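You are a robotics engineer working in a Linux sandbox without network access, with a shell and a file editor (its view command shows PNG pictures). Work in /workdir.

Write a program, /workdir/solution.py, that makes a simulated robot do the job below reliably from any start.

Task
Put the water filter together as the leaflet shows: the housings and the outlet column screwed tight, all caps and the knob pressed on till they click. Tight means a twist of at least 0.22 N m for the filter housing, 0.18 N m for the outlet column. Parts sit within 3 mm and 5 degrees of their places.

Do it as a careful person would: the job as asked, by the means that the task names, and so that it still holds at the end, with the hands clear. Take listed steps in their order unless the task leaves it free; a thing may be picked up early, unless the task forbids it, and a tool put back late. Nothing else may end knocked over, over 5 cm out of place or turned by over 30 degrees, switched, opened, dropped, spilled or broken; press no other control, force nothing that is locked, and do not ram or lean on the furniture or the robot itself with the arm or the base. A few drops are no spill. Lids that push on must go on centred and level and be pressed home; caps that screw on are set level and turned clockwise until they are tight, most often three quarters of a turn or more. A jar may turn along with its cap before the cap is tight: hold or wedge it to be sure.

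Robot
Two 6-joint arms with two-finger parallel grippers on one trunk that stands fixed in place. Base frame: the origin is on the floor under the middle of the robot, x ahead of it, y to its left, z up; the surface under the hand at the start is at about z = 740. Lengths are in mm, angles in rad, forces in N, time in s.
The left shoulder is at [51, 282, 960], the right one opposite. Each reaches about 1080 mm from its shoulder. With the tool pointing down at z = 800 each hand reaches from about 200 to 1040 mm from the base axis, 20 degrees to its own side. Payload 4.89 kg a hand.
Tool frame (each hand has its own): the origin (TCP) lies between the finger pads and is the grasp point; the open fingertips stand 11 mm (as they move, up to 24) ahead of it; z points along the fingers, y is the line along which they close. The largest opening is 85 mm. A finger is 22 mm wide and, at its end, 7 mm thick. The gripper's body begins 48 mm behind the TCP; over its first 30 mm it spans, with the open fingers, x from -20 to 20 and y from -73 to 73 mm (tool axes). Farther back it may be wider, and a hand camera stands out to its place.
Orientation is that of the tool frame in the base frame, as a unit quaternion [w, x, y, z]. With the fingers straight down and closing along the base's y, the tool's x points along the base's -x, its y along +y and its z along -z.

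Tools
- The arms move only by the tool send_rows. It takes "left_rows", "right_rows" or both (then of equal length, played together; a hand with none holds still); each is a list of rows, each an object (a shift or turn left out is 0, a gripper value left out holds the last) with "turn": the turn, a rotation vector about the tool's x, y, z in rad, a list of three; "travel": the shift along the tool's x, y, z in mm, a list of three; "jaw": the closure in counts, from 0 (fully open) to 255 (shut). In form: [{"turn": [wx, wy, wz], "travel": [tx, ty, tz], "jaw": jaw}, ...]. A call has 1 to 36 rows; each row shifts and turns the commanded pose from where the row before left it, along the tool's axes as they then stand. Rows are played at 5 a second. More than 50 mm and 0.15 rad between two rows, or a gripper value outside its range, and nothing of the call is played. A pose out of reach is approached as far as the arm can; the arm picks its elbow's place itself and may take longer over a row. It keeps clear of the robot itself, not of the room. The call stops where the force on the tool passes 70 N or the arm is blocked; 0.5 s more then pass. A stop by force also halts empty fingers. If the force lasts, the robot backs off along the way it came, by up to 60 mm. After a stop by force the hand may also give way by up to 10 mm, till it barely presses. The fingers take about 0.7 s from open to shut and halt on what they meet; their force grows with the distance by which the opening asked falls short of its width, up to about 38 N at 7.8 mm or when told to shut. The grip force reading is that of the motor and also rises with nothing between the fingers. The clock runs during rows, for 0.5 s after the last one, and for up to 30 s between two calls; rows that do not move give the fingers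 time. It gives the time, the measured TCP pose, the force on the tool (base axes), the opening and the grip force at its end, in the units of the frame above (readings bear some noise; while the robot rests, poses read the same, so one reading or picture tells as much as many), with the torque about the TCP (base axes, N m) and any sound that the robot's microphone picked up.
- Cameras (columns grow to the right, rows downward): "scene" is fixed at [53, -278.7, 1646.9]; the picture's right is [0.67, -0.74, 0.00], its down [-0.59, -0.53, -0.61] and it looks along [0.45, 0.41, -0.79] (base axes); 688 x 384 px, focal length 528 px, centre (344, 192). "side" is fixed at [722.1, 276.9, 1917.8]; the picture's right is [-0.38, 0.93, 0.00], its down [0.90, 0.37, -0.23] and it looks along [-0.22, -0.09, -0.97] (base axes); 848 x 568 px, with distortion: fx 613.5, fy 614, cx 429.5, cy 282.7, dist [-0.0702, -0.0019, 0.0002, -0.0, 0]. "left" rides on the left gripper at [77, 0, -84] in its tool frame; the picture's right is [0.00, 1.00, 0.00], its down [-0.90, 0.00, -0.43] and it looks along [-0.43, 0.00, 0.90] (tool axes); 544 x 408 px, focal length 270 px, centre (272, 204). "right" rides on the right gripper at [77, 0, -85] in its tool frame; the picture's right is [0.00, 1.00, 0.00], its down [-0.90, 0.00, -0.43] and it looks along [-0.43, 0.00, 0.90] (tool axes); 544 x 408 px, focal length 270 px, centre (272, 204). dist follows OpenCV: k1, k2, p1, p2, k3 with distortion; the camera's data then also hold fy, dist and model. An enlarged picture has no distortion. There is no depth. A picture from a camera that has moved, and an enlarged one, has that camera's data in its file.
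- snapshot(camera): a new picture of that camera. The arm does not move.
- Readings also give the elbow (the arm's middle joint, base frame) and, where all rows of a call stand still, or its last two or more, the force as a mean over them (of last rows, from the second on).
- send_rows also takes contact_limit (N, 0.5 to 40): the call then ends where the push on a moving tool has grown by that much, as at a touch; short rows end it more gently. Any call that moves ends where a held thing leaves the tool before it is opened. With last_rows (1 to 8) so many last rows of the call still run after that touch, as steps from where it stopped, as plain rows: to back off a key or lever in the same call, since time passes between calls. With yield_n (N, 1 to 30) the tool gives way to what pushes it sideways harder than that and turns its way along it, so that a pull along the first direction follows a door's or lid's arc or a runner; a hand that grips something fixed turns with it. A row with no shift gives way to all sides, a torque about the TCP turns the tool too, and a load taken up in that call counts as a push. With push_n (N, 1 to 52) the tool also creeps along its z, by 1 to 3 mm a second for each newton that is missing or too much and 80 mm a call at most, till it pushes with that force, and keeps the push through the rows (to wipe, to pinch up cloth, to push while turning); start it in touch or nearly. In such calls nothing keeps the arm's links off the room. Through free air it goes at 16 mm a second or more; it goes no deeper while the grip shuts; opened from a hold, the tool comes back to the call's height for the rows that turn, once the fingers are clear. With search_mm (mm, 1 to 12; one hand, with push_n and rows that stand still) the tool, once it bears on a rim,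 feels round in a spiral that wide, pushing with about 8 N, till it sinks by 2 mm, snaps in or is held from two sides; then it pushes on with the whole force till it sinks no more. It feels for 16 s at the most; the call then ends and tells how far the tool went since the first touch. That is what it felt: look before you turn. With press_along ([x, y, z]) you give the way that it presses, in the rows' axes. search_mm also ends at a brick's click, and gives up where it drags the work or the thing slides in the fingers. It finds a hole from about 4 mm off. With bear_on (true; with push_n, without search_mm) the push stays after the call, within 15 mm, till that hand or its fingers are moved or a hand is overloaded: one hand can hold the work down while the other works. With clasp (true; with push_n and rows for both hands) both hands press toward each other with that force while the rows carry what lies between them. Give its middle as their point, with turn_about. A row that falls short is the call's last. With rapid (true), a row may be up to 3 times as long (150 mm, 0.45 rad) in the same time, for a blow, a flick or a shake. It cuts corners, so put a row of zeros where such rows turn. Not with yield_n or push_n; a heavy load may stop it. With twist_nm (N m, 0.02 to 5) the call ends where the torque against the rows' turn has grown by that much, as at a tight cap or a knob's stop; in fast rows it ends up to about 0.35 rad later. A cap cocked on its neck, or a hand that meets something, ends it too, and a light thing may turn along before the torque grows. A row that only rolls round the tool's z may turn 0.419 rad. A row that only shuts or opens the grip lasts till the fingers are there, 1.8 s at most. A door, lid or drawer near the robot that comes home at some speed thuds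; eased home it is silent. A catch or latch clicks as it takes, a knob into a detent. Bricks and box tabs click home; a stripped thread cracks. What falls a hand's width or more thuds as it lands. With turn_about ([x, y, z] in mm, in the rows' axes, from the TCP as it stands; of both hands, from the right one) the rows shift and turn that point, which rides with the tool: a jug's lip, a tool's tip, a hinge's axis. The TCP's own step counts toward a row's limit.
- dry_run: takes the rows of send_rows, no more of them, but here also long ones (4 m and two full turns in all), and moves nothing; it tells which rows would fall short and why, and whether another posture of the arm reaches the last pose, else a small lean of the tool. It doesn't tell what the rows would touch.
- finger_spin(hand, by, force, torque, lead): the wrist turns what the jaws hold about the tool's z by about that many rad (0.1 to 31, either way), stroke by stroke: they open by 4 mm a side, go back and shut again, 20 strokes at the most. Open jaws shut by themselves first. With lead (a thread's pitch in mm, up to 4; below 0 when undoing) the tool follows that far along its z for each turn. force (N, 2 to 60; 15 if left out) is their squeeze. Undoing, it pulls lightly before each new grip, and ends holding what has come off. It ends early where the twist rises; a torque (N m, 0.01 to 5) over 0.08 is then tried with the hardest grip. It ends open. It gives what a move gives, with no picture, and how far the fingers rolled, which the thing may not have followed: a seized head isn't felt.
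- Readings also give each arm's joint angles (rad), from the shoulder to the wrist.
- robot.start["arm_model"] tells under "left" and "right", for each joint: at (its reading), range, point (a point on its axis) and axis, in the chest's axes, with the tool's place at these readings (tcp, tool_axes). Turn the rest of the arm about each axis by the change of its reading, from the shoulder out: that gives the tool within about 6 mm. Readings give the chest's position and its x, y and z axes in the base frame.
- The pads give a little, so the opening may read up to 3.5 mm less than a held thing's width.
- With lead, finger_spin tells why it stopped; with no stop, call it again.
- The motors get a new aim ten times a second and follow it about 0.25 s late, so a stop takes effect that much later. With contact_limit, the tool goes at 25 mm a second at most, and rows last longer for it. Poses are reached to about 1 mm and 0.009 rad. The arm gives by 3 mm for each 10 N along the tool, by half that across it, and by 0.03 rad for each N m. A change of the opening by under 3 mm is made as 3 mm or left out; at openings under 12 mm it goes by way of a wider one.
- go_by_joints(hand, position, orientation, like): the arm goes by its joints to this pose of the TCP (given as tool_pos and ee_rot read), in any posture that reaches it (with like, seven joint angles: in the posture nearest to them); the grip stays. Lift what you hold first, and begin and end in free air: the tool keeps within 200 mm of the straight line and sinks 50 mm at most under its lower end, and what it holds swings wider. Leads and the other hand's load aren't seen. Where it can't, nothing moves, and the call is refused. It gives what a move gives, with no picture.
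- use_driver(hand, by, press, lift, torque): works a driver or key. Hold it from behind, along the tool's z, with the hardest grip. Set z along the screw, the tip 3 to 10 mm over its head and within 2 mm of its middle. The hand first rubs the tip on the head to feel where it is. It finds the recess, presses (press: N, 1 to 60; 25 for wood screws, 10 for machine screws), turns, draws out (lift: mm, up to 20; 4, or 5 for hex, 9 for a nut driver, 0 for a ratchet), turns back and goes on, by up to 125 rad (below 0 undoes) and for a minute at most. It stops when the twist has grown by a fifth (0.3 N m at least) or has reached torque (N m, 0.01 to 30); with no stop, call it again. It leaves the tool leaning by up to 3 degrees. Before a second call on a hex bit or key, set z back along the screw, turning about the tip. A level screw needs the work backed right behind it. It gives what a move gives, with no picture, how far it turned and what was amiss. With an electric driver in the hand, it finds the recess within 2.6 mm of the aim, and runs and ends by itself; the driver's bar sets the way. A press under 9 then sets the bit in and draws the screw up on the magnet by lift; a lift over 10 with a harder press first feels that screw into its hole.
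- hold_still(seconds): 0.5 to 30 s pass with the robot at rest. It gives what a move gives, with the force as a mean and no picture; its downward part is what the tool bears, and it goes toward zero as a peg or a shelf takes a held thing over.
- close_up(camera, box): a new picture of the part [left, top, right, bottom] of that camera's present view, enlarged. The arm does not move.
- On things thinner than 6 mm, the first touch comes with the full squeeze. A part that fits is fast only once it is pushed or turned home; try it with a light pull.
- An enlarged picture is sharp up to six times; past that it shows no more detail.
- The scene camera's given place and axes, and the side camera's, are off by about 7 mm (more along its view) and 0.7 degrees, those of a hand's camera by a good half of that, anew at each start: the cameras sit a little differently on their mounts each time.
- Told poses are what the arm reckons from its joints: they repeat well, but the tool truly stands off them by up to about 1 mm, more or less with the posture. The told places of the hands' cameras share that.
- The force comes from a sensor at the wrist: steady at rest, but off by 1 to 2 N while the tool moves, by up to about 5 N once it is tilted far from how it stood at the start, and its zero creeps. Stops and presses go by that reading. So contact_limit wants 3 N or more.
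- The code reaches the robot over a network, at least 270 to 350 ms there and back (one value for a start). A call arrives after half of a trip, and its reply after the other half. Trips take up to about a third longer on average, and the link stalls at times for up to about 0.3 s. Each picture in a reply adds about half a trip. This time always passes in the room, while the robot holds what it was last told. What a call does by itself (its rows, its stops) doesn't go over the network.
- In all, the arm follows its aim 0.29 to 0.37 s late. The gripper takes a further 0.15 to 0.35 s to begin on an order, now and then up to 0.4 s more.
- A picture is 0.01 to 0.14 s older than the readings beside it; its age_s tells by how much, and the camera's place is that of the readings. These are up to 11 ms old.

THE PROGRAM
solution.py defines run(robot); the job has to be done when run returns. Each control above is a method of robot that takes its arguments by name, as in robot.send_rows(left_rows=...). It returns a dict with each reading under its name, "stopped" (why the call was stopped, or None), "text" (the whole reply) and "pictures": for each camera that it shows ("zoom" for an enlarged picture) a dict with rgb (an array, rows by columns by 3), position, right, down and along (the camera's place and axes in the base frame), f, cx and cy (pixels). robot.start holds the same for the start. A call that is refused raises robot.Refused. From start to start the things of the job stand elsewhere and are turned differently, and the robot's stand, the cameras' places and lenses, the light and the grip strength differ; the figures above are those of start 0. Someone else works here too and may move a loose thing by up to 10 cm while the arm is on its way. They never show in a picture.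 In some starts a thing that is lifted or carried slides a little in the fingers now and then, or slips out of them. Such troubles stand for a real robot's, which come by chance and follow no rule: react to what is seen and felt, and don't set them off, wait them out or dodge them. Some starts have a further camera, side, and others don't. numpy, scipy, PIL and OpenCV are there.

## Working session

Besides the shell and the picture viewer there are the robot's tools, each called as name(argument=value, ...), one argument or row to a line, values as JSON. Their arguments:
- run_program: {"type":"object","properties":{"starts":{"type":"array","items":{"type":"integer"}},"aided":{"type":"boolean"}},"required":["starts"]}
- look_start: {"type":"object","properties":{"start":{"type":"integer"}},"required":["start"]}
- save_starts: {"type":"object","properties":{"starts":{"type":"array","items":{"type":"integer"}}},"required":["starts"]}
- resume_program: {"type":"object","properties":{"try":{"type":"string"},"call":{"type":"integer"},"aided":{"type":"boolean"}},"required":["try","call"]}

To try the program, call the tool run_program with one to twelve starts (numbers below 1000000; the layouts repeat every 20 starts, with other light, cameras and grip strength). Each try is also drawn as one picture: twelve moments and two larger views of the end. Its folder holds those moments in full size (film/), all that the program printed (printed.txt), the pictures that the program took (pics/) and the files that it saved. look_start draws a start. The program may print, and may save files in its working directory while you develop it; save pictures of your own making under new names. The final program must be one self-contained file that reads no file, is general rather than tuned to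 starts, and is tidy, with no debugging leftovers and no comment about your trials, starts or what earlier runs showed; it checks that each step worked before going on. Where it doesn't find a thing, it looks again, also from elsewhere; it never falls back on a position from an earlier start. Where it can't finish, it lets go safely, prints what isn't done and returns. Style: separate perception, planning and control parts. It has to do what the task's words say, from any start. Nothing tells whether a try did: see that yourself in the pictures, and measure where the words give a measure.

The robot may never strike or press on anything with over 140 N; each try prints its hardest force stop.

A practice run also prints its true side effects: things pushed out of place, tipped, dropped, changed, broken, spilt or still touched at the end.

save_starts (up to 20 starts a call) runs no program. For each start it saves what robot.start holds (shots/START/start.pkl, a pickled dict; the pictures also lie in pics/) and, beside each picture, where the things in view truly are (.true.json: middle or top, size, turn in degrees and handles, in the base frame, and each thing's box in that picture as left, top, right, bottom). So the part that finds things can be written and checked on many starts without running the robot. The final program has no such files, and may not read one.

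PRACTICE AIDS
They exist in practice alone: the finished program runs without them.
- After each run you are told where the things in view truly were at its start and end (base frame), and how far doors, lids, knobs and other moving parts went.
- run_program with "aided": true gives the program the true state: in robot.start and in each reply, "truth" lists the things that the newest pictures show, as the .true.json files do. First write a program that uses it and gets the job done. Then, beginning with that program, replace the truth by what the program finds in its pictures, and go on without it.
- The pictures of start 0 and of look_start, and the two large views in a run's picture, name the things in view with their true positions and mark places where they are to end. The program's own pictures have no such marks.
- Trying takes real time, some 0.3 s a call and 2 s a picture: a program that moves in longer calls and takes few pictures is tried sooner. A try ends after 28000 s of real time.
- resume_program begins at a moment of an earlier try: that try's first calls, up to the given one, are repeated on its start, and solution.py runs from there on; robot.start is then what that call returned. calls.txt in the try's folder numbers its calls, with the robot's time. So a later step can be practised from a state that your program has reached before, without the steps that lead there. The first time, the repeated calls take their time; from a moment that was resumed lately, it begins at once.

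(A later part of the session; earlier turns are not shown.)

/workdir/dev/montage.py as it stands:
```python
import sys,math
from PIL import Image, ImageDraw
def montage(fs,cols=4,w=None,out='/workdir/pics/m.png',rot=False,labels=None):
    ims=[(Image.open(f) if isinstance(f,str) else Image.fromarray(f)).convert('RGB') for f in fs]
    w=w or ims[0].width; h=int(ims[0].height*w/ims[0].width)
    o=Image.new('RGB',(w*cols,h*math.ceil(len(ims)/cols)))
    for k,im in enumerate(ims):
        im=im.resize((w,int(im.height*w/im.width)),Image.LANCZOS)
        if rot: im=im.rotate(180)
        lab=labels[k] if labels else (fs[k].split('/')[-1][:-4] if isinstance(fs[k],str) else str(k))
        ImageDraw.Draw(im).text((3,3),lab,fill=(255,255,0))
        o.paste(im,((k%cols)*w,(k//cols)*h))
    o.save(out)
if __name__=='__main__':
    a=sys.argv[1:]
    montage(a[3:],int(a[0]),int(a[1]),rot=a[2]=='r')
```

```bash
cd /workdir && cat src/24_survey.py src/30_arm.py
```

```text
# --------------------------------------------------------------------------------------
# Perception: what stands where on the table
# --------------------------------------------------------------------------------------

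CELL = 2.5
GRID_X, GRID_Y = np.arange(120.0, 1080.0, CELL), np.arange(-620.0, 950.0, CELL)
GRID = np.stack([*np.meshgrid(GRID_X, GRID_Y, indexing="ij"), np.full((len(GRID_X), len(GRID_Y)), TABLE_Z)], -1)
LEAFLET_LEAN, LEAFLET_LENGTH = 0.52, 330.0
TALLEST_THING = 160.0


def stencil(size, yaw, inside):
    """A kernel over the grid that averages the cells for which inside(along, across) holds."""
    line = CELL * np.arange(-math.ceil(size / CELL), math.ceil(size / CELL) + 1)
    x, y = np.meshgrid(line, line, indexing="ij")
    kernel = inside(x * math.cos(yaw) + y * math.sin(yaw), y * math.cos(yaw) - x * math.sin(yaw))
    return kernel.astype(np.float32) / max(kernel.sum(), 1)


def annulus(inner, outer):
    return stencil(outer, 0, lambda a, b: (np.hypot(a, b) >= inner) & (np.hypot(a, b) <= outer))


def bar(yaw, start, end, half_width, hollow=0.0):
    size = math.hypot(max(abs(start), abs(end)), half_width)
    return stencil(size, yaw, lambda a, b: (a >= start) & (a <= end) & (abs(b) <= half_width) & (abs(b) >= hollow))


def border(yaw, half_length, half_width, gap, breadth):
    def inside(a, b):
        out = np.maximum(np.abs(a) - half_length, np.abs(b) - half_width)
        return (out >= gap) & (out <= gap + breadth)
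    return stencil(math.hypot(half_length, half_width) + 1.5 * max(gap + breadth, 0), yaw, inside)


def contrast(plane, inside, outside):
    """For each cell the plane's mean under one kernel less that under another."""
    size = max(len(inside), len(outside))
    inside, outside = (np.pad(kernel, (size - len(kernel)) // 2) for kernel in (inside, outside))
    return cv2.filter2D(plane, -1, inside - outside, borderType=cv2.BORDER_CONSTANT)


def best_over(yaws, score):
    scores = np.stack([score(yaw) for yaw in yaws])
    return scores.max(0), np.asarray(yaws)[scores.argmax(0)]


def peaks(score, spacing, least, count):
    """Grid indices of the highest maxima that lie apart from each other."""
    score, found = score.astype(np.float32), []
    while len(found) < count and score.max() > least:
        row, column = np.unravel_index(score.argmax(), score.shape)
        found.append((row, column))
        cv2.circle(score, (int(column), int(row)), round(spacing / CELL), -1.0, -1)
    return found


def front_edge(cells, depth):
    """The frame of the straight near edge of a region of the grid, and the points on that edge."""
    columns = np.flatnonzero(cells.any(0))
    points = GRID[cells[:, columns].argmax(0), columns]
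    points = points[np.abs(points[:, 0] - np.percentile(points[:, 0], 35)) < depth]
    slope, offset = least_squares(lambda c: points[:, 0] - c[0] * points[:, 1] - c[1],
                                  (0.0, np.median(points[:, 0])), loss="cauchy", f_scale=2.0).x
    frame = upright((offset, 0.0), 0.0, -math.atan(slope))
    return frame, frame.to_local(points)


def within(table, inset):
    return (np.abs(table.at.to_local(GRID)[..., :2]) < table.half[:2] - inset).all(-1)


class Relief:
    """Whatever stands on the table up to the given heights over the grid, as a solid."""
    STEP = 2 * CELL

    def __init__(self, heights):
        self.heights = heights
        coarse = ndimage.maximum_filter(heights, 2)[::2, ::2]
        levels = np.arange(self.STEP / 2, TALLEST_THING + 70, self.STEP)
        self.field = ndimage.distance_transform_edt(coarse[..., None] < levels, self.STEP) - self.STEP / 2
        self.at = Pose(GRID[0, 0] + UP * self.STEP / 2)
        self.sphere = np.zeros(3), 1e5

    def distance(self, q):
        return ndimage.map_coordinates(self.field, q.T / self.STEP, order=1, mode="nearest")


class Survey:
    """Wide views of the table, laid over each other on level planes."""

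    def __init__(self, views, tone):
        self.views = views
        self.masks = [colour_masks(view, tone[view.hand]) for view in views]
        self.clear = [unhidden(view, view.hand_pieces) for view in views]

    def ignore(self, pieces):
        """Leaves out of what follows the pixels that these known things cover."""
        self.clear = [clear & unhidden(view, pieces) for view, clear in zip(self.views, self.clear)]

    def layers(self, colour, height):
        """Each view's mask on the plane at that height, and where the view sees that plane."""
        layers = []
        for view, masks, clear in zip(self.views, self.masks, self.clear):
            lens = np.array([[view.f, 0, view.centre[0]], [0, view.f, view.centre[1]], [0, 0, 1]])
            to_pixels = lens @ np.c_[CELL * view.pose.R.T[:, [1, 0]], view.pose.to_local(GRID[0, 0] + UP * height)]
            layers.append([cv2.warpPerspective(image, to_pixels, GRID.shape[1::-1],
                                               flags=cv2.INTER_LINEAR | cv2.WARP_INVERSE_MAP)
                           for image in (masks[colour], clear.astype(np.float32))])
        values, seen = np.moveaxis(layers, 1, 0)
        return values * (seen > 0.9), seen > 0.9

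    def plane(self, colour, *heights):
        sums = np.sum([[layer.sum(0) for layer in self.layers(colour, height)] for height in heights], 0)
        return (sums[0] / (sums[1] + 0.15 * len(heights))).astype(np.float32)

    def empty(self, height):
        """The cells at that height through which a view sees bare table, and the cells seen at all."""
        values, seen = self.layers("table", height)
        return cv2.GaussianBlur(values.max(0), (0, 0), 0.8) > 0.6, seen.any(0)

    def table_top(self):
        """A block for the table as far as it has been seen."""
        labels, count = ndimage.label(ndimage.binary_opening(self.empty(0.0)[0], np.ones((5, 5))))
        sizes = np.bincount(labels.ravel())[1:]
        cells = np.isin(labels, 1 + np.flatnonzero(sizes >= 0.05 * sizes.max()))
        frame, _ = front_edge(cells, 40.0)
        (_, right, _), (far, left, _) = np.percentile(frame.to_local(GRID[cells]), (0, 99.99), axis=0)
        return placed([block((0, far), (right, left), (-60, 0))], frame)[0]

    def leaflets(self, table):
        """The leaning sheets at the back of the table."""
        bare, seen = self.empty(0.0)
        back = within(table, 0) & (table.at.to_local(GRID)[..., 0] > table.half[0] - 300)
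        covered = back & seen & ~ndimage.binary_opening(bare, np.ones((3, 3)))
        labels, count = ndimage.label(ndimage.binary_opening(covered, np.ones((20, 60))))
        sheets = []
        for label in range(1, count + 1):
            frame, edge = front_edge(labels == label, 20.0)
            sheet = block((-CELL, 170), (edge[:, 1].min() - CELL, edge[:, 1].max() + CELL), (0, LEAFLET_LENGTH))
            sheets += placed([sheet], Pose(frame.p, frame.R @ turn((0, LEAFLET_LEAN, 0))))
        return sheets

    def heights(self, table, known=()):
        """How high things can reach on each cell, leaving out the known solids."""
        bare, seen = self.empty(0.0)
        covered = seen & ~bare & within(table, 8) & (distance_to(known, GRID + UP * 10) > 9)
        covered = ndimage.binary_opening(covered, np.ones((4, 4)))
        heights = np.zeros(covered.shape, np.float32)
        for height in np.arange(10.0, TALLEST_THING + 1, 10.0):
            heights[covered] = height
            covered &= ~self.empty(height)[0]
        tall = ndimage.maximum_filter(heights * (heights > 45), 7)
        return np.maximum(heights, tall)

    def nearest_views(self, point, count):
        def worth(i):
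            uv = self.views[i].project(point)
            seen = self.views[i].contains(uv, 15) and self.clear[i][int(uv[1]), int(uv[0])]
            return np.linalg.norm(self.views[i].pose.p - point) + (0 if seen else 1e4)
        order = sorted(range(len(self.views)), key=worth)
        return [self.views[i] for i in order[:count] if worth(i) < 1e4]

    def base(self, allowed):
        """The fit of the base, told from other white things by its bosses and studs."""
        white = self.plane("white", DECK)
        score, yaws = best_over(np.arange(0, math.pi, math.pi / 48), lambda yaw: contrast(
            white, border(yaw, 180, 50, -22, 18), border(yaw, 180, 50, 6, 16)))
        fits = [fit_solid(views, BASE_MODEL, [upright(GRID[i], 0, yaws[i] + flip)], (10, 10, 3, 0, 0, 0.05), 10)
                for i in peaks(score * allowed, 60, 0.2, 2) for flip in (0, math.pi)
                if (views := self.nearest_views(GRID[i] + UP * DECK, 3))]
        return max(fits, key=lambda fit: fit.support, default=None)

    def standing_score(self, kind, level):
        if kind is SPOUT:
            hub, arm = self.plane("chrome", level + 20), self.plane("chrome", level + 27)
            score, yaws = best_over(np.arange(0, 2 * math.pi, math.pi / 36), lambda yaw: contrast(
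                arm, bar(yaw, 30, 85, 4), bar(yaw, 30, 85, 14)))
            return contrast(hub, annulus(7, 15), annulus(21, 30)) + score, yaws
        scores = []
        for patch in kind.patches:
            count = math.ceil((patch.high - patch.low) / 25)
            plane = self.plane(patch.colour, *(level + np.linspace(patch.low, patch.high, 2 * count + 1)[1::2]))
            inside = annulus(patch.bore, max(patch.radius - 1, patch.bore + 3))
            scores.append(contrast(plane, inside, annulus(patch.radius + 4, patch.radius + 12) * patch.stands_out))
            if kind is SEAL:
                scores = [2 * np.minimum(scores[0], contrast(plane, inside, annulus(14, 21)))]
        return jointly(scores), np.zeros(GRID.shape[:2])

    def lying_score(self, kind, level):
        planes = [self.plane(patch.colour, level + kind.radius) for patch in kind.patches]

        def score(yaw):
            scores = []
            for plane, patch in zip(planes, kind.patches):
                start, end = patch.low - kind.height / 2, patch.high - kind.height / 2
                around = bar(yaw, start - 8, end + 8, patch.radius + 10) * patch.stands_out
                scores.append(contrast(plane, bar(yaw, start, end, patch.radius), around))
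            return 2 * jointly(scores)
        return best_over(np.arange(0, math.pi * len(planes), math.pi / 18), score)

    def room_round(self, radius):
        """For each cell the share of its surroundings that may be bare table."""
        bare, seen = self.empty(0.0)
        return cv2.filter2D((bare | ~seen).astype(np.float32), -1, annulus(radius + 4, radius + 20))

    def candidates(self, kind, expected, fallen):
        """Places that look like a part of this kind; a fallen one may lie anyhow."""
        levels = {0.0, kind.rest, DECK} if fallen else {kind.rest}
        leans = {math.pi / 2 if kind is HOUSING else 0.0}
        if fallen and not (kind.is_ring or kind is SPOUT):
            leans = {0.0, math.pi / 2}
        for level, lean in itertools.product(levels, leans):
            score, yaws = (self.lying_score if lean else self.standing_score)(kind, level)
            if level == 0 and not lean:
                score = score * np.maximum(ramp(self.room_round(kind.radius), 0.3, 0.6), 0.7 * fallen)
            for i in peaks(score * expected, kind.radius + 14, 0.12, kind.count + 3):
                for slide in (0.0, -9.0, 9.0) if lean and len(kind.patches) > 1 else (0.0,):
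                    yield Part(kind, resting(kind, GRID[i] + slide * heading(yaws[i]), lean, yaws[i], level), expected[i])

    def find(self, kind, expected, known, fallen=False):
        """The parts of this kind that the views show apart from the known solids, the likeliest first.

        expected tells for each cell how well such a part may be there.
        """
        found = []
        for part in self.candidates(kind, expected * (distance_to(known, GRID + UP * (DECK + 5), 5.0) > 3), fallen):
            if views := self.nearest_views(part.middle, 3):
                fit = fit_part(part, views, 6.0, known)
                looks = likeness(Part(kind, fit.pose), self.views, self.masks, self.clear)
                found.append(Part(kind, fit.pose, part.score * looks * math.sqrt(fit.support)))
        chosen = []
        for part in sorted(found, key=lambda part: -part.score):
            if all(flat_distance(part.middle, other.middle) > 1.6 * kind.radius for other in chosen):
                chosen.append(part)
        return chosen

    def kit(self, table, base, leaflets):
        """All parts of the kit that are seen, and the heights of what else covers the table."""
        known, parts = placed([SLAB] + BASE_MODEL, base) + leaflets, []
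        expected = within(table, 0) * ramp(np.linalg.norm(GRID - base.p, axis=2), 850, 600)
        self.ignore(known)
        for kind in KINDS:
            found = self.find(kind, expected, known)[:kind.count]
            pieces = [piece for part in found for piece in part.pieces]
            self.ignore(pieces)
            parts, known = parts + found, known + pieces
        return parts, self.heights(table, known)


def fit_part(part, views, reach, others):
    """Fit a part that rests on something level."""
    turns = part.kind is SPOUT or abs(part.pose.axis[2]) < 0.9
    yaws = (0.0, -0.12, 0.12) if turns and part.kind is not SPOUT else (0.0,)
    model = placed(part.kind.model, Pose(part.pose.p - part.middle, part.pose.R))
    guesses = [Pose(part.middle, turn(UP * yaw)) for yaw in yaws]
    fit = fit_solid(views, model, guesses, (reach, reach, 0.3, 0, 0, 0.15 * turns), reach, others)
    return replace(fit, pose=fit.pose @ Pose(part.pose.p - part.middle, part.pose.R))


# ======================================================================================
# Planning: the arm's postures, grasps and paths
# ======================================================================================

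def angle_about(a, b, axis):
    return np.arctan2(dot(np.cross(a, b), axis), dot(a, b) - dot(a, axis) * dot(b, axis))


class Kinematics:
    """Closed-form joint angles and link places of one arm, in the posture that it starts in."""

    def __init__(self, model, chest):
        used = [i for i, (low, high) in enumerate(model["range"]) if high > low]
        self.at = np.array(model["at"])[used]
        self.range = np.array(model["range"])[used]
        self.points = chest.to_world(np.array(model["point"])[used])
        self.axes = unit(np.array(model["axis"])[used] @ chest.R.T)
        self.tool = Pose(chest.to_world(model["tcp"]), chest.R @ np.array(model["tool_axes"]).T)
        root, shoulder, elbow, wrist, second, last = self.points
        normal = self.axes[1]
        centre = last + self.axes[5] * ((second - last) @ self.axes[5])
        self.setback = (self.tool.p - centre) @ self.tool.axis
        self.sideways = [(p - root) @ normal for p in (shoulder, elbow, wrist, centre)]
        self.wrist_length = (wrist - centre) @ self.axes[4]
        self.limbs = [v - normal * (v @ normal) for v in (elbow - shoulder, wrist - elbow)]
        self.flip = np.sign(np.cross(normal, self.axes[5]) @ self.axes[4])
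        self.spin_sign = np.sign(self.axes[5] @ self.tool.axis)

    def solve(self, positions, rotations):
        """Joint angles (n, 6), whether each pose is in easy reach, and the links as spheres."""
        root, normal0 = self.points[0], self.axes[1]
        tool_x, tool_z = rotations[:, :, 0], rotations[:, :, 2]
        centre = positions - self.setback * tool_z
        offset = centre - root
        away = np.hypot(offset[:, 0], offset[:, 1])
        bearing = np.arctan2(offset[:, 1], offset[:, 0]) - np.arcsin(np.clip(self.sideways[3] / away, -1, 1))
        ahead = np.stack([np.cos(bearing), np.sin(bearing), 0 * bearing], 1)
        normal = np.cross(UP, ahead)
        last_axis = self.spin_sign * tool_z
        crossed = np.cross(normal, last_axis)
        wrist_axis = self.flip * unit(crossed + 1e-9)
        wrist = centre + self.wrist_length * wrist_axis + (self.sideways[2] - self.sideways[3]) * normal
        upper, fore = (np.linalg.norm(limb) for limb in self.limbs)
        out, rise = dot(wrist - root, ahead), (wrist - root)[:, 2]
        span = np.hypot(out, rise)
        slope = np.arctan2(rise, out) + np.arccos(np.clip((upper**2 + span**2 - fore**2) / (2 * upper * span), -1, 1))
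        upper_limb = upper * (np.cos(slope)[:, None] * ahead + np.sin(slope)[:, None] * UP)
        fore_limb = out[:, None] * ahead + rise[:, None] * UP - upper_limb
        pitches = [angle_about(UP, new, normal) - angle_about(UP, old, normal0) for new, old in
                   ((upper_limb, self.limbs[0]), (fore_limb, self.limbs[1]), (wrist_axis, self.axes[4]))]
        changes = np.stack([
            angle_about(normal0, normal, self.axes[0]), pitches[0], pitches[1] - pitches[0],
            (pitches[2] - pitches[1]) * np.sign(self.axes[3] @ normal0),
            angle_about(normal, last_axis, wrist_axis) - angle_about(normal0, self.axes[5], self.axes[4]),
            angle_about(wrist_axis, tool_x, last_axis) - angle_about(self.axes[4], self.tool.R[:, 0], self.axes[5])], 1)
        middle = self.range.mean(1)
        joints = middle + wrap(self.at + changes - middle)
        easy = ((joints > self.range[:, 0] + 0.08) & (joints < self.range[:, 1] - 0.08)).all(1)
        easy &= (span < 0.985 * (upper + fore)) & (away > 190) & (np.linalg.norm(crossed, axis=1) > 0.4)
        elbow = root + upper_limb + self.sideways[1] * normal
        inward = np.sign(self.sideways[3]) * normal
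        capsules = ((positions - 150 * tool_z, centre - 25 * tool_z, 42),
                    (centre, centre + 1.25 * self.wrist_length * wrist_axis, 42),
                    (centre + self.wrist_length * wrist_axis, wrist - 32 * inward, 44),
                    (wrist, elbow, 44),
                    (elbow - 30 * inward, elbow + 160 * inward, 62),
                    (root + self.sideways[0] * normal, elbow + (self.sideways[0] - self.sideways[1]) * normal, 60))
        shares = np.linspace(0, 1, 7)[None, :, None]
        spheres = np.concatenate([a[:, None] + shares * (b - a)[:, None] for a, b, _ in capsules], 1)
        return joints, easy, spheres, np.repeat([r for _, _, r in capsules], 7)
```

```bash
cd /workdir && cat src/32_plan.py dev/log.py; cat build.sh
```

```text
GRIP_DEPTH = 14.0
RAISE = 48.0
MOST_TILT = 1.0
YAWS = np.arange(24) * math.pi / 12
SMALL_PITCHES = (0.0, 0.2, -0.2, 0.35, -0.35)


class NoWay(Exception):
    """The planner finds no way to do what is asked."""


def tool_rotation(yaw, pitch=0.0):
    return turn(UP * yaw) @ turn((0.0, pitch, 0.0)) @ DOWN


@functools.cache
def hand_skin(opening):
    return skin(hand_model(opening))


def loaded_skin(kind, hold):
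    return np.r_[hand_skin(round(kind.width)), skin(placed(kind.model, hold))]


def hold_for(kind, pitch, spin, floors):
    """The pose of a part in the frame of a tool that leans by pitch from the part's downward axis.

    floors are (lean, gap): with the part leaning so, the fingertips stay that far over its lowest point.
    """
    slant = abs(math.sin(pitch))
    crossing = (1 - slant) * (kind.tips + GRIP_DEPTH) + slant * max(kind.tips, kind.height / 2)
    depth = min(GRIP_DEPTH, (crossing - kind.tips) / math.cos(pitch)) if abs(pitch) < 0.5 else GRIP_DEPTH
    if abs(pitch) > 2.0:
        crossing = kind.height - crossing
    for lean, gap in floors:
        tilt = min(abs(wrap(pitch + lean)), abs(wrap(pitch - lean)), MOST_TILT)
        over_floor = np.interp(lean, (0, math.pi / 2, math.pi), (crossing, kind.radius, kind.height - crossing))
        depth = min(depth, (over_floor - gap - 11 * math.sin(tilt)) / math.cos(tilt))
    rotation = tool_rotation(spin, pitch)
    tcp = UP * crossing + rotation[:, 2] * (depth - tip_reach(kind.width)) + rotation[:, 1] * kind.aside
    return Pose(tcp, rotation).inverse()


def tools_for(kind, pose, hold):
    """The tool poses, fingers closing level and not tilted too far, that hold a part so at that pose."""
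    if kind is SPOUT:
        rotations = [pose.R]
    elif abs(pose.axis[2]) > 0.985:
        rotations = [turn(UP * yaw) @ turn((0.0, math.pi * (pose.axis[2] < 0), 0.0)) for yaw in YAWS]
    else:
        rotations = [turn(UP * (yaw_of(pose.axis) + flip)) @ turn((0.0, sign * pose.lean, 0.0))
                     for flip, sign in ((0, 1), (math.pi, -1))]
    tools = [Pose(pose.p, rotation) @ hold.inverse() for rotation in rotations]
    return [tool for tool in tools if -tool.axis[2] >= math.cos(MOST_TILT)]


def sweep(start, end, extra_turn=0.0, step=45.0, bulge=np.zeros(3)):
    """Poses after start up to end, a row apart; extra_turn about the vertical takes the long way round."""
    swing = wrap(yaw_of(end.R[:, 1]) - yaw_of(start.R[:, 1])) + extra_turn
    rest = turn_of(start.R.T @ turn(-UP * swing) @ end.R)
    length = np.linalg.norm(end.p - start.p) + math.pi * np.linalg.norm(bulge)
    count = math.ceil(max(length / step, (abs(swing) + np.linalg.norm(rest)) / 0.14, 1e-3))
    return [Pose(start.p + share * (end.p - start.p) + math.sin(math.pi * share) * bulge,
                 turn(UP * share * swing) @ start.R @ turn(share * rest)) for share in np.arange(1, count + 1) / count]


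def hover_rise(step, hold, stack_top):
    """How far over its seat a held part waits, so that the camera sees past it to the guide."""
    camera_height = (hold.inverse() @ CAMERA).p[2]
    needed = step.kind.radius + min(step.guide.radius, 8.0) + 2
    sight = 30.0 if step.kind is SEAL else min(camera_height * needed / (CAMERA.p[0] - needed), 85.0)
    return max(step.entry + sight, stack_top + 22) - step.seat


@dataclass
class Transfer:
    """Taking a part with one hand to its seat or, if staged, to a free spot from where it gets there."""
    hand: str
    part: Part
    hold: Pose
    pick: Pose
    opening: float
    place: Pose
    cost: float
    staged: bool = False


class Planner:
    def __init__(self, scene, kinematics):
        self.scene, self.kinematics = scene, kinematics

    def clearance(self, hand, poses, body, without=None):
        """For each tool pose the room round the body's points and the arm (below 0 out of reach), and the joints."""
        positions, rotations = np.array([pose.p for pose in poses]), np.array([pose.R for pose in poses])
        joints, easy, spheres, radii = self.kinematics[hand].solve(positions, rotations)
        room = np.full(len(poses), -50.0)
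        if easy.any():
            points = positions[easy, None] + np.einsum("nij,mj->nmi", rotations[easy], body)
            things, ground = self.scene.things(without), self.scene.ground()
            over_ground, room_solids = distance_to(ground, points, 25.0).min(1), things + ground
            room[easy] = np.min([distance_to(things + self.scene.ROBOT_STAND, points, 25.0).min(1),
                                 np.where(over_ground > 0.2, distance_to(ground, points + UP * 6, 25.0).min(1), -1),
                                 (distance_to(room_solids, spheres[easy], 100.0) - radii).min(1) - 6], axis=0)
        return room, joints

    def costs(self, hand, tools, rises, opening, without=None):
        """How awkward it is to come straight down to each tool pose; infinite where it cannot be done."""
        poses = [tool.shifted(UP * rise) for tool in tools for rise in rises]
        room, joints = self.clearance(hand, poses, hand_skin(round(opening)), without)
        room, roll = room.reshape(len(tools), -1).min(1), joints[::len(rises), 5]
        return np.where(room >= 2.0, 0.2 * (10 - np.minimum(room, 10)) + 0.12 * roll ** 2, np.inf)

    def best_pick(self, hand, part, hold):
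        """Cost, tool pose and opening of the best way to take a part with this hold."""
        tools, best = tools_for(part.kind, part.pose, hold), (np.inf, None, None)
        for spare, penalty in ((14.0 if part.kind.aside else 20.0, 0.0), (9.0, 0.7)):
            if tools and best[0] > penalty + 0.5:
                opening = part.kind.width + spare
                costs = penalty + self.costs(hand, tools, (0, 15, 30, RAISE), opening, part)
                best = min(best, (costs.min(), tools[costs.argmin()], opening), key=lambda option: option[0])
        return best

    def stack_top(self, step):
        return max(piece.at.p[2] + piece.span[1] for piece in self.scene.assembly(step.x))

    def best_mount(self, hand, step, hold, without):
        """Cost and tool pose of the best way to bring a part with this hold to its seat."""
        seat = seat_pose(self.scene.base, step, step.seat)
        tools, top = tools_for(step.kind, seat, hold), hover_rise(step, hold, self.stack_top(step))
        lowest = step.rest + 3 - step.seat if step.kind.is_ring else 0.0
        rises = np.linspace(lowest, top, 2 + int((top - lowest) / 25))
        costs = self.costs(hand, tools, rises, step.kind.width + 11, without)
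        guide = seat_pose(self.scene.base, step, step.entry).p
        others = [piece for piece in self.scene.things(without) if flat_distance(piece.at.p, guide) > 1]
        for i in np.flatnonzero(np.isfinite(costs)):
            sight = np.linspace(guide, (tools[i] @ CAMERA).p + UP * top, 30)
            costs[i] += 0.25 * (10 - np.clip(distance_to(others, sight).min(), -10, 10))
        return costs.min(), tools[costs.argmin()]

    @staticmethod
    def holds(part, pitches, put_lean=None):
        on_rail = part.kind.is_ring and abs(part.level - part.kind.rest) < 2
        floors = [(part.pose.lean, -5.0 if on_rail else 1.0)] + ([] if put_lean is None else [(put_lean, -1.0)])
        spins = [side + swing for side in (0, math.pi) for swing in (0, -0.45, 0.45)] if part.kind is SPOUT else [0.0]
        return [(pitch, hold_for(part.kind, pitch, spin, floors)) for pitch in pitches for spin in spins]

    def direct(self, step, part, hand_costs, without):
        """The best transfer that takes an upright part straight to its seat, or None."""
        best = None
        pitches = (0.0,) if step.fixing == "screw" else SMALL_PITCHES
        for hand, (pitch, hold) in itertools.product(HANDS, self.holds(part, pitches) if part.pose.lean < 0.17 else ()):
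            cost = hand_costs[hand] + 6 * abs(pitch)
            if best is None or cost + 0.5 < best.cost:
                pick_cost, pick, opening = self.best_pick(hand, part, hold)
                mount_cost, place = self.best_mount(hand, step, hold, without) if pick else (np.inf, None)
                if cost + pick_cost + mount_cost < (best.cost if best else np.inf):
                    best = Transfer(hand, part, hold, pick, opening, place, cost + pick_cost + mount_cost)
        return best

    def free_spots(self, kind, near, without):
        """Bare places on the table, the roomy ones close to the given points first."""
        spots = GRID[::14, ::14][within(self.scene.table, 55 + kind.radius)[::14, ::14]]
        solids = self.scene.things(without) + self.scene.ground()[1:]
        room = np.min([distance_to(solids, spots + UP * height, 120.0) for height in (8, 60)], axis=0) - kind.radius
        detour = sum(np.linalg.norm((spots - point)[:, :2], axis=1) for point in near)
        detour += 5 * np.maximum(70 - room, 0) + 2 * np.maximum(spots[:, 1] - self.scene.left_wall + 260, 0)
        return [spots[i] for i in np.argsort(detour) if room[i] > 22]

    def best_put(self, hand, kind, pose, hold, without):
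        """Cost and tool pose of the best way to put a held part down at that pose."""
        tools = tools_for(kind, pose, hold)
        costs = self.costs(hand, tools, (3, 25, RAISE + 20), kind.width + 16, without) if tools else [np.inf]
        return min(costs), tools[np.argmin(costs)] if tools else None

    def staged(self, step, part, hand_costs, lean):
        """The best transfer that puts a part down elsewhere, upright (lean 0) or on its side, or None."""
        kind, change = part.kind, abs(part.pose.lean - lean)
        offsets = SMALL_PITCHES + (0.6, -0.6) if change < 0.4 else (0.0, 0.17, -0.17)
        pitches = [(offset, sign * ((part.pose.lean + lean) / 2 + offset)) for offset in offsets for sign in (1, -1)]
        picks = [(hand_costs[hand] + 3 * abs(offset) + pick[0], hand, hold, *pick[1:])
                 for hand in HANDS for offset, pitch in pitches[::1 if part.pose.lean + lean > 0.4 else 2]
                 for _, hold in self.holds(part, (pitch,), lean) if (pick := self.best_pick(hand, part, hold))[1]]
        picks = sorted(picks, key=lambda pick: pick[0])[:5]
        goal = seat_pose(self.scene.base, step, 0.0).p
        spots = [spot for spot in self.free_spots(kind, (part.middle, goal), part)
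                 if change > 0.4 or flat_distance(spot, part.middle) > 60]
        yaws = (0.0, math.pi, math.pi / 2, -math.pi / 2) if lean or kind is SPOUT else (0.0,)
        for spot, yaw in itertools.product(spots[:6] + spots[6:90:4], yaws):
            there = Part(kind, resting(kind, spot, lean, yaw))
            if lean and distance_to(self.scene.things(part) + self.scene.ground()[1:], skin(there.pieces)).min() < 20:
                continue
            for cost, hand, hold, pick, opening in picks:
                put_cost, place = self.best_put(hand, kind, there.pose, hold, part)
                if put_cost < 2.5:
                    with self.scene.supposing(part, there), contextlib.suppress(NoWay):
                        if lean or self.direct(step, there, hand_costs, there):
                            ends = (pose.shifted(UP * RAISE) for pose in (pick, place))
                            self.route(hand, *ends, loaded_skin(kind, hold), there)
                            return Transfer(hand, part, hold, pick, opening, place, cost + put_cost, True)
                    break
        return None

    def transfer(self, step, parts, busy_hand):
        """The next transfer that brings one of the parts to its seat, or nearer to it."""
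        hand_costs = {hand: 0.0 if hand == busy_hand else 0.4 for hand in HANDS}
        options = [option for part in parts if (option := self.direct(step, part, hand_costs, part))]
        if options:
            return min(options, key=lambda option: option.cost)
        goal = seat_pose(self.scene.base, step, 0.0).p
        for lean, part in itertools.product((0.0, math.pi / 2), sorted(parts, key=lambda p: flat_distance(p.middle, goal))):
            possible = part.pose.lean < 2.2 if lean == 0 else part.pose.lean > 0.4
            if possible and (option := self.staged(step, part, hand_costs, lean)):
                return option
        raise NoWay(f"no grasp reaches the {step.kind.name}")

    def setting_down(self, hand, kind, hold, near):
        """A tool pose that stands a held part, or else lays it, on a free spot."""
        for lean, spot in itertools.product((0.0, math.pi / 2), self.free_spots(kind, (near,), None)[:40]):
            cost, place = self.best_put(hand, kind, resting(kind, spot, lean), hold, None)
            if np.isfinite(cost):
                return place
        raise NoWay(f"no free spot for the {kind.name}")

    def touch(self, hand, step, tool):
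        """A pose close to the present one at which the fingertips' lowest edge lies on the seated part."""
        top = seat_pose(self.scene.base, step, step.seat + step.kind.height).p
        for pitch in SMALL_PITCHES:
            edge = np.array([-11.0 * np.sign(pitch), 0.0, tip_reach(step.spread)])
            tools = [Pose(top - rotation @ edge, rotation) for rotation in (tool_rotation(yaw, pitch) for yaw in YAWS)]
            costs = self.costs(hand, tools, (15, 30, RAISE), step.spread + 8)
            costs += 0.2 * np.array([np.linalg.norm(turn_of(option.R @ tool.R.T)) for option in tools])
            if np.isfinite(costs.min()):
                return tools[costs.argmin()]
        raise NoWay(f"no room to press on the {step.kind.name}")

    def viewpoint(self, hand, point):
        """A tool pose from which the camera has a wide view of the table round the point, or None."""
        for back, z in ((0, 1030), (0, 1080), (70, 1030), (70, 1080), (150, 1030), (220, 1030)):
            position = (max(point[0] - back, 290), min(point[1], self.scene.left_wall - 210), z)
            pose = Pose(np.array(position, float), tool_rotation(0.0, 0.12 if back < 100 else 0.0))
            if self.clearance(hand, [pose], hand_skin(85))[0][0] > 15:
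                return pose
        return None

    def route(self, hand, start, goal, body, without=None):
        """The legs of a clear path: up as little as will do, across, and down."""
        middle, lowest, best = (start.p + goal.p) / 2, min(start.p[2], goal.p[2]), (-1.0, None)
        inward = min(self.scene.left_wall - 330 - middle[1], 0.0)
        bulges = np.array([(0, 0, 0), (430 - middle[0], inward, 0), (600 - middle[0], inward, 0)])
        for height, bulge in itertools.product(np.arange(lowest, max(lowest + 1, 1170), 25.0), bulges):
            above = [Pose(at_height(pose.p, max(height, pose.p[2])), pose.R) for pose in (start, goal)]
            for extra_turn in (0.0, 2 * math.pi, -2 * math.pi):
                across = sweep(*above, extra_turn, bulge=bulge)
                legs = [sweep(start, above[0]), across, sweep(above[1], goal)]
                poses = [start] + [pose for leg in legs for pose in leg]
                joints, easy, _, _ = self.kinematics[hand].solve(np.array([pose.p for pose in poses]),
                                                                 np.array([pose.R for pose in poses]))
                if easy[2:].all() and np.abs(np.diff(joints, axis=0)).max() < 1.0:
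                    dense = [pose for a, b in zip([above[0]] + across, across) for pose in sweep(a, b, step=20.0)]
                    room = self.clearance(hand, dense, body, without)[0].min()
                    down = self.clearance(hand, sweep(above[1], goal, step=20.0), body, without)[0].min()
                    if down >= 1.0 and room > best[0] + 2:
                        best = room, legs
                    break
            if best[0] >= 18.0:
                break
        if best[1] is None:
            raise NoWay("no clear path")
        return best[1]


# ---------------- development logging (not part of the final program) ----------------
import pickle, time, traceback
np.set_printoptions(precision=2, suppress=True, linewidth=200)
_LOG = open("log.txt", "w"); _N = [0]; _JOB = [None]; _CLOCK = [0.0]; _CALLS = [0]; _T0 = time.time()
def _log(*a):
    print("c%d t%.0f" % (_CALLS[0], _CLOCK[0]), *a, file=_LOG); _LOG.flush()
def _shot(name, view, pieces, others=()):
    im = view.rgb.copy()
    for u in view.project(view.outline(pieces, others, 8)[0]):
        cv2.circle(im, tuple(np.round(u * 16).astype(int).tolist()), 14, (255, 0, 255), -1, cv2.LINE_AA, 4)
    _N[0] += 1; cv2.imwrite("v%03d_%s.jpg" % (_N[0], name.replace(" ", "_")), im[..., ::-1]); return "v%03d" % _N[0]
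def _keep(name, *data):
    def plain(x):
        if isinstance(x, View): return ("View", dict(rgb=x.rgb, position=x.told.p, right=x.told.R[:, 0], down=x.told.R[:, 1], along=x.told.R[:, 2], f=x.f, cx=x.centre[0] + .5, cy=x.centre[1] + .5), x.hand, plain(x.told.inverse() @ x.pose), plain(x.hand_pieces))
        if isinstance(x, Kind): return ("Kind", x.name)
        if isinstance(x, (Pose, Round, Block, Part)): return (type(x).__name__, {k: plain(v) for k, v in x.__dict__.items()})
        if isinstance(x, list): return [plain(y) for y in x]
        return x
    pickle.dump([plain(d) for d in data], open(name + ".pkl", "wb"))
class _Robot:
    def __init__(s, r): s.r = r; s.start = r.start; s.Refused = r.Refused
    def __getattr__(s, name):
        def call(**kw):
            _CALLS[0] += 1; rep = getattr(s.r, name)(**kw); _CLOCK[0] = rep.get("clock", _CLOCK[0])
            ex = {k: str(v)[:160] for k, v in rep.items() if not k.startswith(("left_", "right_", "chest", "stopped in")) and "joints allow" not in k and k not in ("text", "pictures", "clock", "truth", "arm_model", "stops so far") and v is not None}
            if "changed by as much" in ex.get("stopped", ""): ex["stopped"] = "touch"
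            if ex or "push_n" in kw:
                h = kw.get("hand") or ("left" if "left_rows" in kw else "right")
                _log("     ", name, {k: v for k, v in kw.items() if "rows" not in k and k != "press_along"}, ex, rep.get(h + "_tool_pos"), "F", rep.get(h + "_ft_force"), "open", rep.get(h + "_opening"))
            return rep
        return call
def _wrap(owner, name, after):
    get = (lambda: owner[name]) if isinstance(owner, dict) else (lambda: getattr(owner, name))
    f = get()
    def g(*a, **k):
        r = f(*a, **k); after(r, *a, **k); return r
    owner.__setitem__(name, g) if isinstance(owner, dict) else setattr(owner, name, g)
_ang = lambda T: "%.0f/%.0f" % (math.degrees(wrap(yaw_of(T.R[:, 1]) - math.pi / 2)), math.degrees(math.asin(T.R[2, 0])))
def _a_part(r, part, views, reach, others):
    if views[0].f > 280 or len(views) == 1 and reach != 6.0:
        n = _shot("part_" + part.kind.name, views[0], placed(part.kind.model, r.pose), others); _keep(n, part, views, reach, list(others))
        _log("   sight", n, r.pose.p, "d", r.pose.p - part.pose.p, "dyaw %.1f" % math.degrees(turn_of(r.pose.R @ part.pose.R.T)[2]), "sup %.2f scale %.3f" % (r.support, r.scale))
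def _a_held(r, view, tool, kind, hold):
    n = _shot("held_" + kind.name, view, placed(kind.model, tool @ r.pose)); _keep(n, view, tool, kind, hold)
    _log("   held ", n, "d", r.pose.p - hold.p, "turn", np.degrees(turn_of(r.pose.R @ hold.R.T)), "sup %.2f scale %.3f" % (r.support, r.scale))
def _a_guide(r, view, base, stack, guide, others):
    n = _shot("guide", view, placed(stack, r[0].pose), others); _keep(n, view, base, stack, guide, others)
    _log("   guide", n, "d", r[0].pose.p - base.p, "alone", r[1].p - r[0].pose.p, "sup %.2f scale %.3f" % (r[0].support, r[0].scale))
_wrap(globals(), "fit_part", _a_part); _wrap(globals(), "fit_held", _a_held); _wrap(globals(), "fit_guide", _a_guide)
_wrap(globals(), "calibrate", lambda r, st, b: _log("calibrated", [len(v) for v in st], r[0].p, np.degrees(turn_of(r[0].R)), r[1].p, "%.2f" % math.degrees(yaw_of(r[1].R[:, 0]))))
_wrap(Planner, "transfer", lambda T, s, step, *a: _log(step.kind.name, step.x, T.hand, "STAGE" if T.staged else "", T.pick.p.round(), _ang(T.pick), T.opening, "->", T.place.p.round(), _ang(T.place), "cost %.1f" % T.cost, "real %.0f" % (time.time() - _T0)))
_wrap(Job, "insert", lambda r, s, arm, step, place: _log("   insert", r, "foot %.1f" % s.foot(arm), "rest", step.rest))
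_wrap(Job, "press", lambda r, s, arm, step, force: _log("   press %.1f" % r, force, arm.heard))
_wrap(Job, "take", lambda r, s, T: _log("   take", r, s.arms[T.hand].opening, s.arms[T.hand].grip))
_wrap(Job, "find_base", lambda r, s, arm: _log("   find_base", s.scene.base.p, "%.2f" % math.degrees(yaw_of(s.scene.base.R[:, 0]))))
_wrap(Job, "overview", lambda r, s: _keep("overview", r))
_wrap(Survey, "find", lambda r, s, kind, expected, known, fallen=False: (_log("   find", kind.name, [(p.middle.round().tolist(), round(p.pose.lean, 1), round(float(p.score), 2)) for p in r[:kind.count + 1 + 2 * fallen]]), fallen and _keep("search%d" % _CALLS[0], s.views, kind, known)))
def _a_survey(r, s):
    sc = s.scene; _keep("scene", sc.table, sc.leaflets, sc.base, sc.relief.heights, sc.loose, {h: (a.correction.p, a.correction.R) for h, a in s.arms.items()}, s.tone)
_wrap(Job, "survey", _a_survey)
_print = print
def print(*a, **k):
    if "file" not in k: _log("PRINT", *a)
    _print(*a, **k)
_run = run
def run(robot):
    try: _run(_Robot(robot))
    except Exception: _log(traceback.format_exc()); raise
    _print("calls", _CALLS[0], "clock", _CLOCK[0], "real %.0f" % (time.time() - _T0))
#!/bin/bash
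# build.sh [dev files...] -> solution.py
cd /workdir; cat src/*.py "$@" > solution.py; python3 -m py_compile solution.py && wc -l solution.py
```

```bash
cd /workdir && R=runs/022_start0 && python3 dev/montage.py 4 400 n $R/v001*.jpg $R/v002*.jpg $R/v003*.jpg $R/v004*.jpg $R/v005*.jpg $R/v006*.jpg $R/v008*.jpg $R/v010*.jpg; ls $R/pics | head -80 | tr '\n' ' '
```

```text
000_left.json 000_left.png 000_right.json 000_right.png 000_scene.json 000_scene.png 000_side.json 000_side.png 002_right.json 002_right.png 004_right.json 004_right.png 007_right.json 007_right.png 009_right.json 009_right.png 011_left.json 011_left.png 014_left.json 014_left.png 017_left.json 017_left.png 019_left.json 019_left.png 023_zoom.json 023_zoom.png 024_zoom.json 024_zoom.png 027_zoom.json 027_zoom.png 028_zoom.json 028_zoom.png 031_zoom.json 031_zoom.png 032_zoom.json 032_zoom.png 035_zoom.json 035_zoom.png 037_zoom.json 037_zoom.png 040_zoom.json 040_zoom.png 044_zoom.json 044_zoom.png 045_zoom.json 045_zoom.png 048_zoom.json 048_zoom.png 049_zoom.json 049_zoom.png 051_zoom.json 051_zoom.png 052_zoom.json 052_zoom.png 055_zoom.json 055_zoom.png 058_zoom.json 058_zoom.png 060_zoom.json 060_zoom.png 063_zoom.json 063_zoom.png 071_zoom.json 071_zoom.png 072_zoom.json 072_zoom.png 088_left.json 088_left.png 090_left.json 090_left.png 093_left.json 093_left.png 095_zoom.json 095_zoom.png 102_zoom.json 102_zoom.png 103_zoom.json 103_zoom.png 104_left.json 104_left.png 
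```

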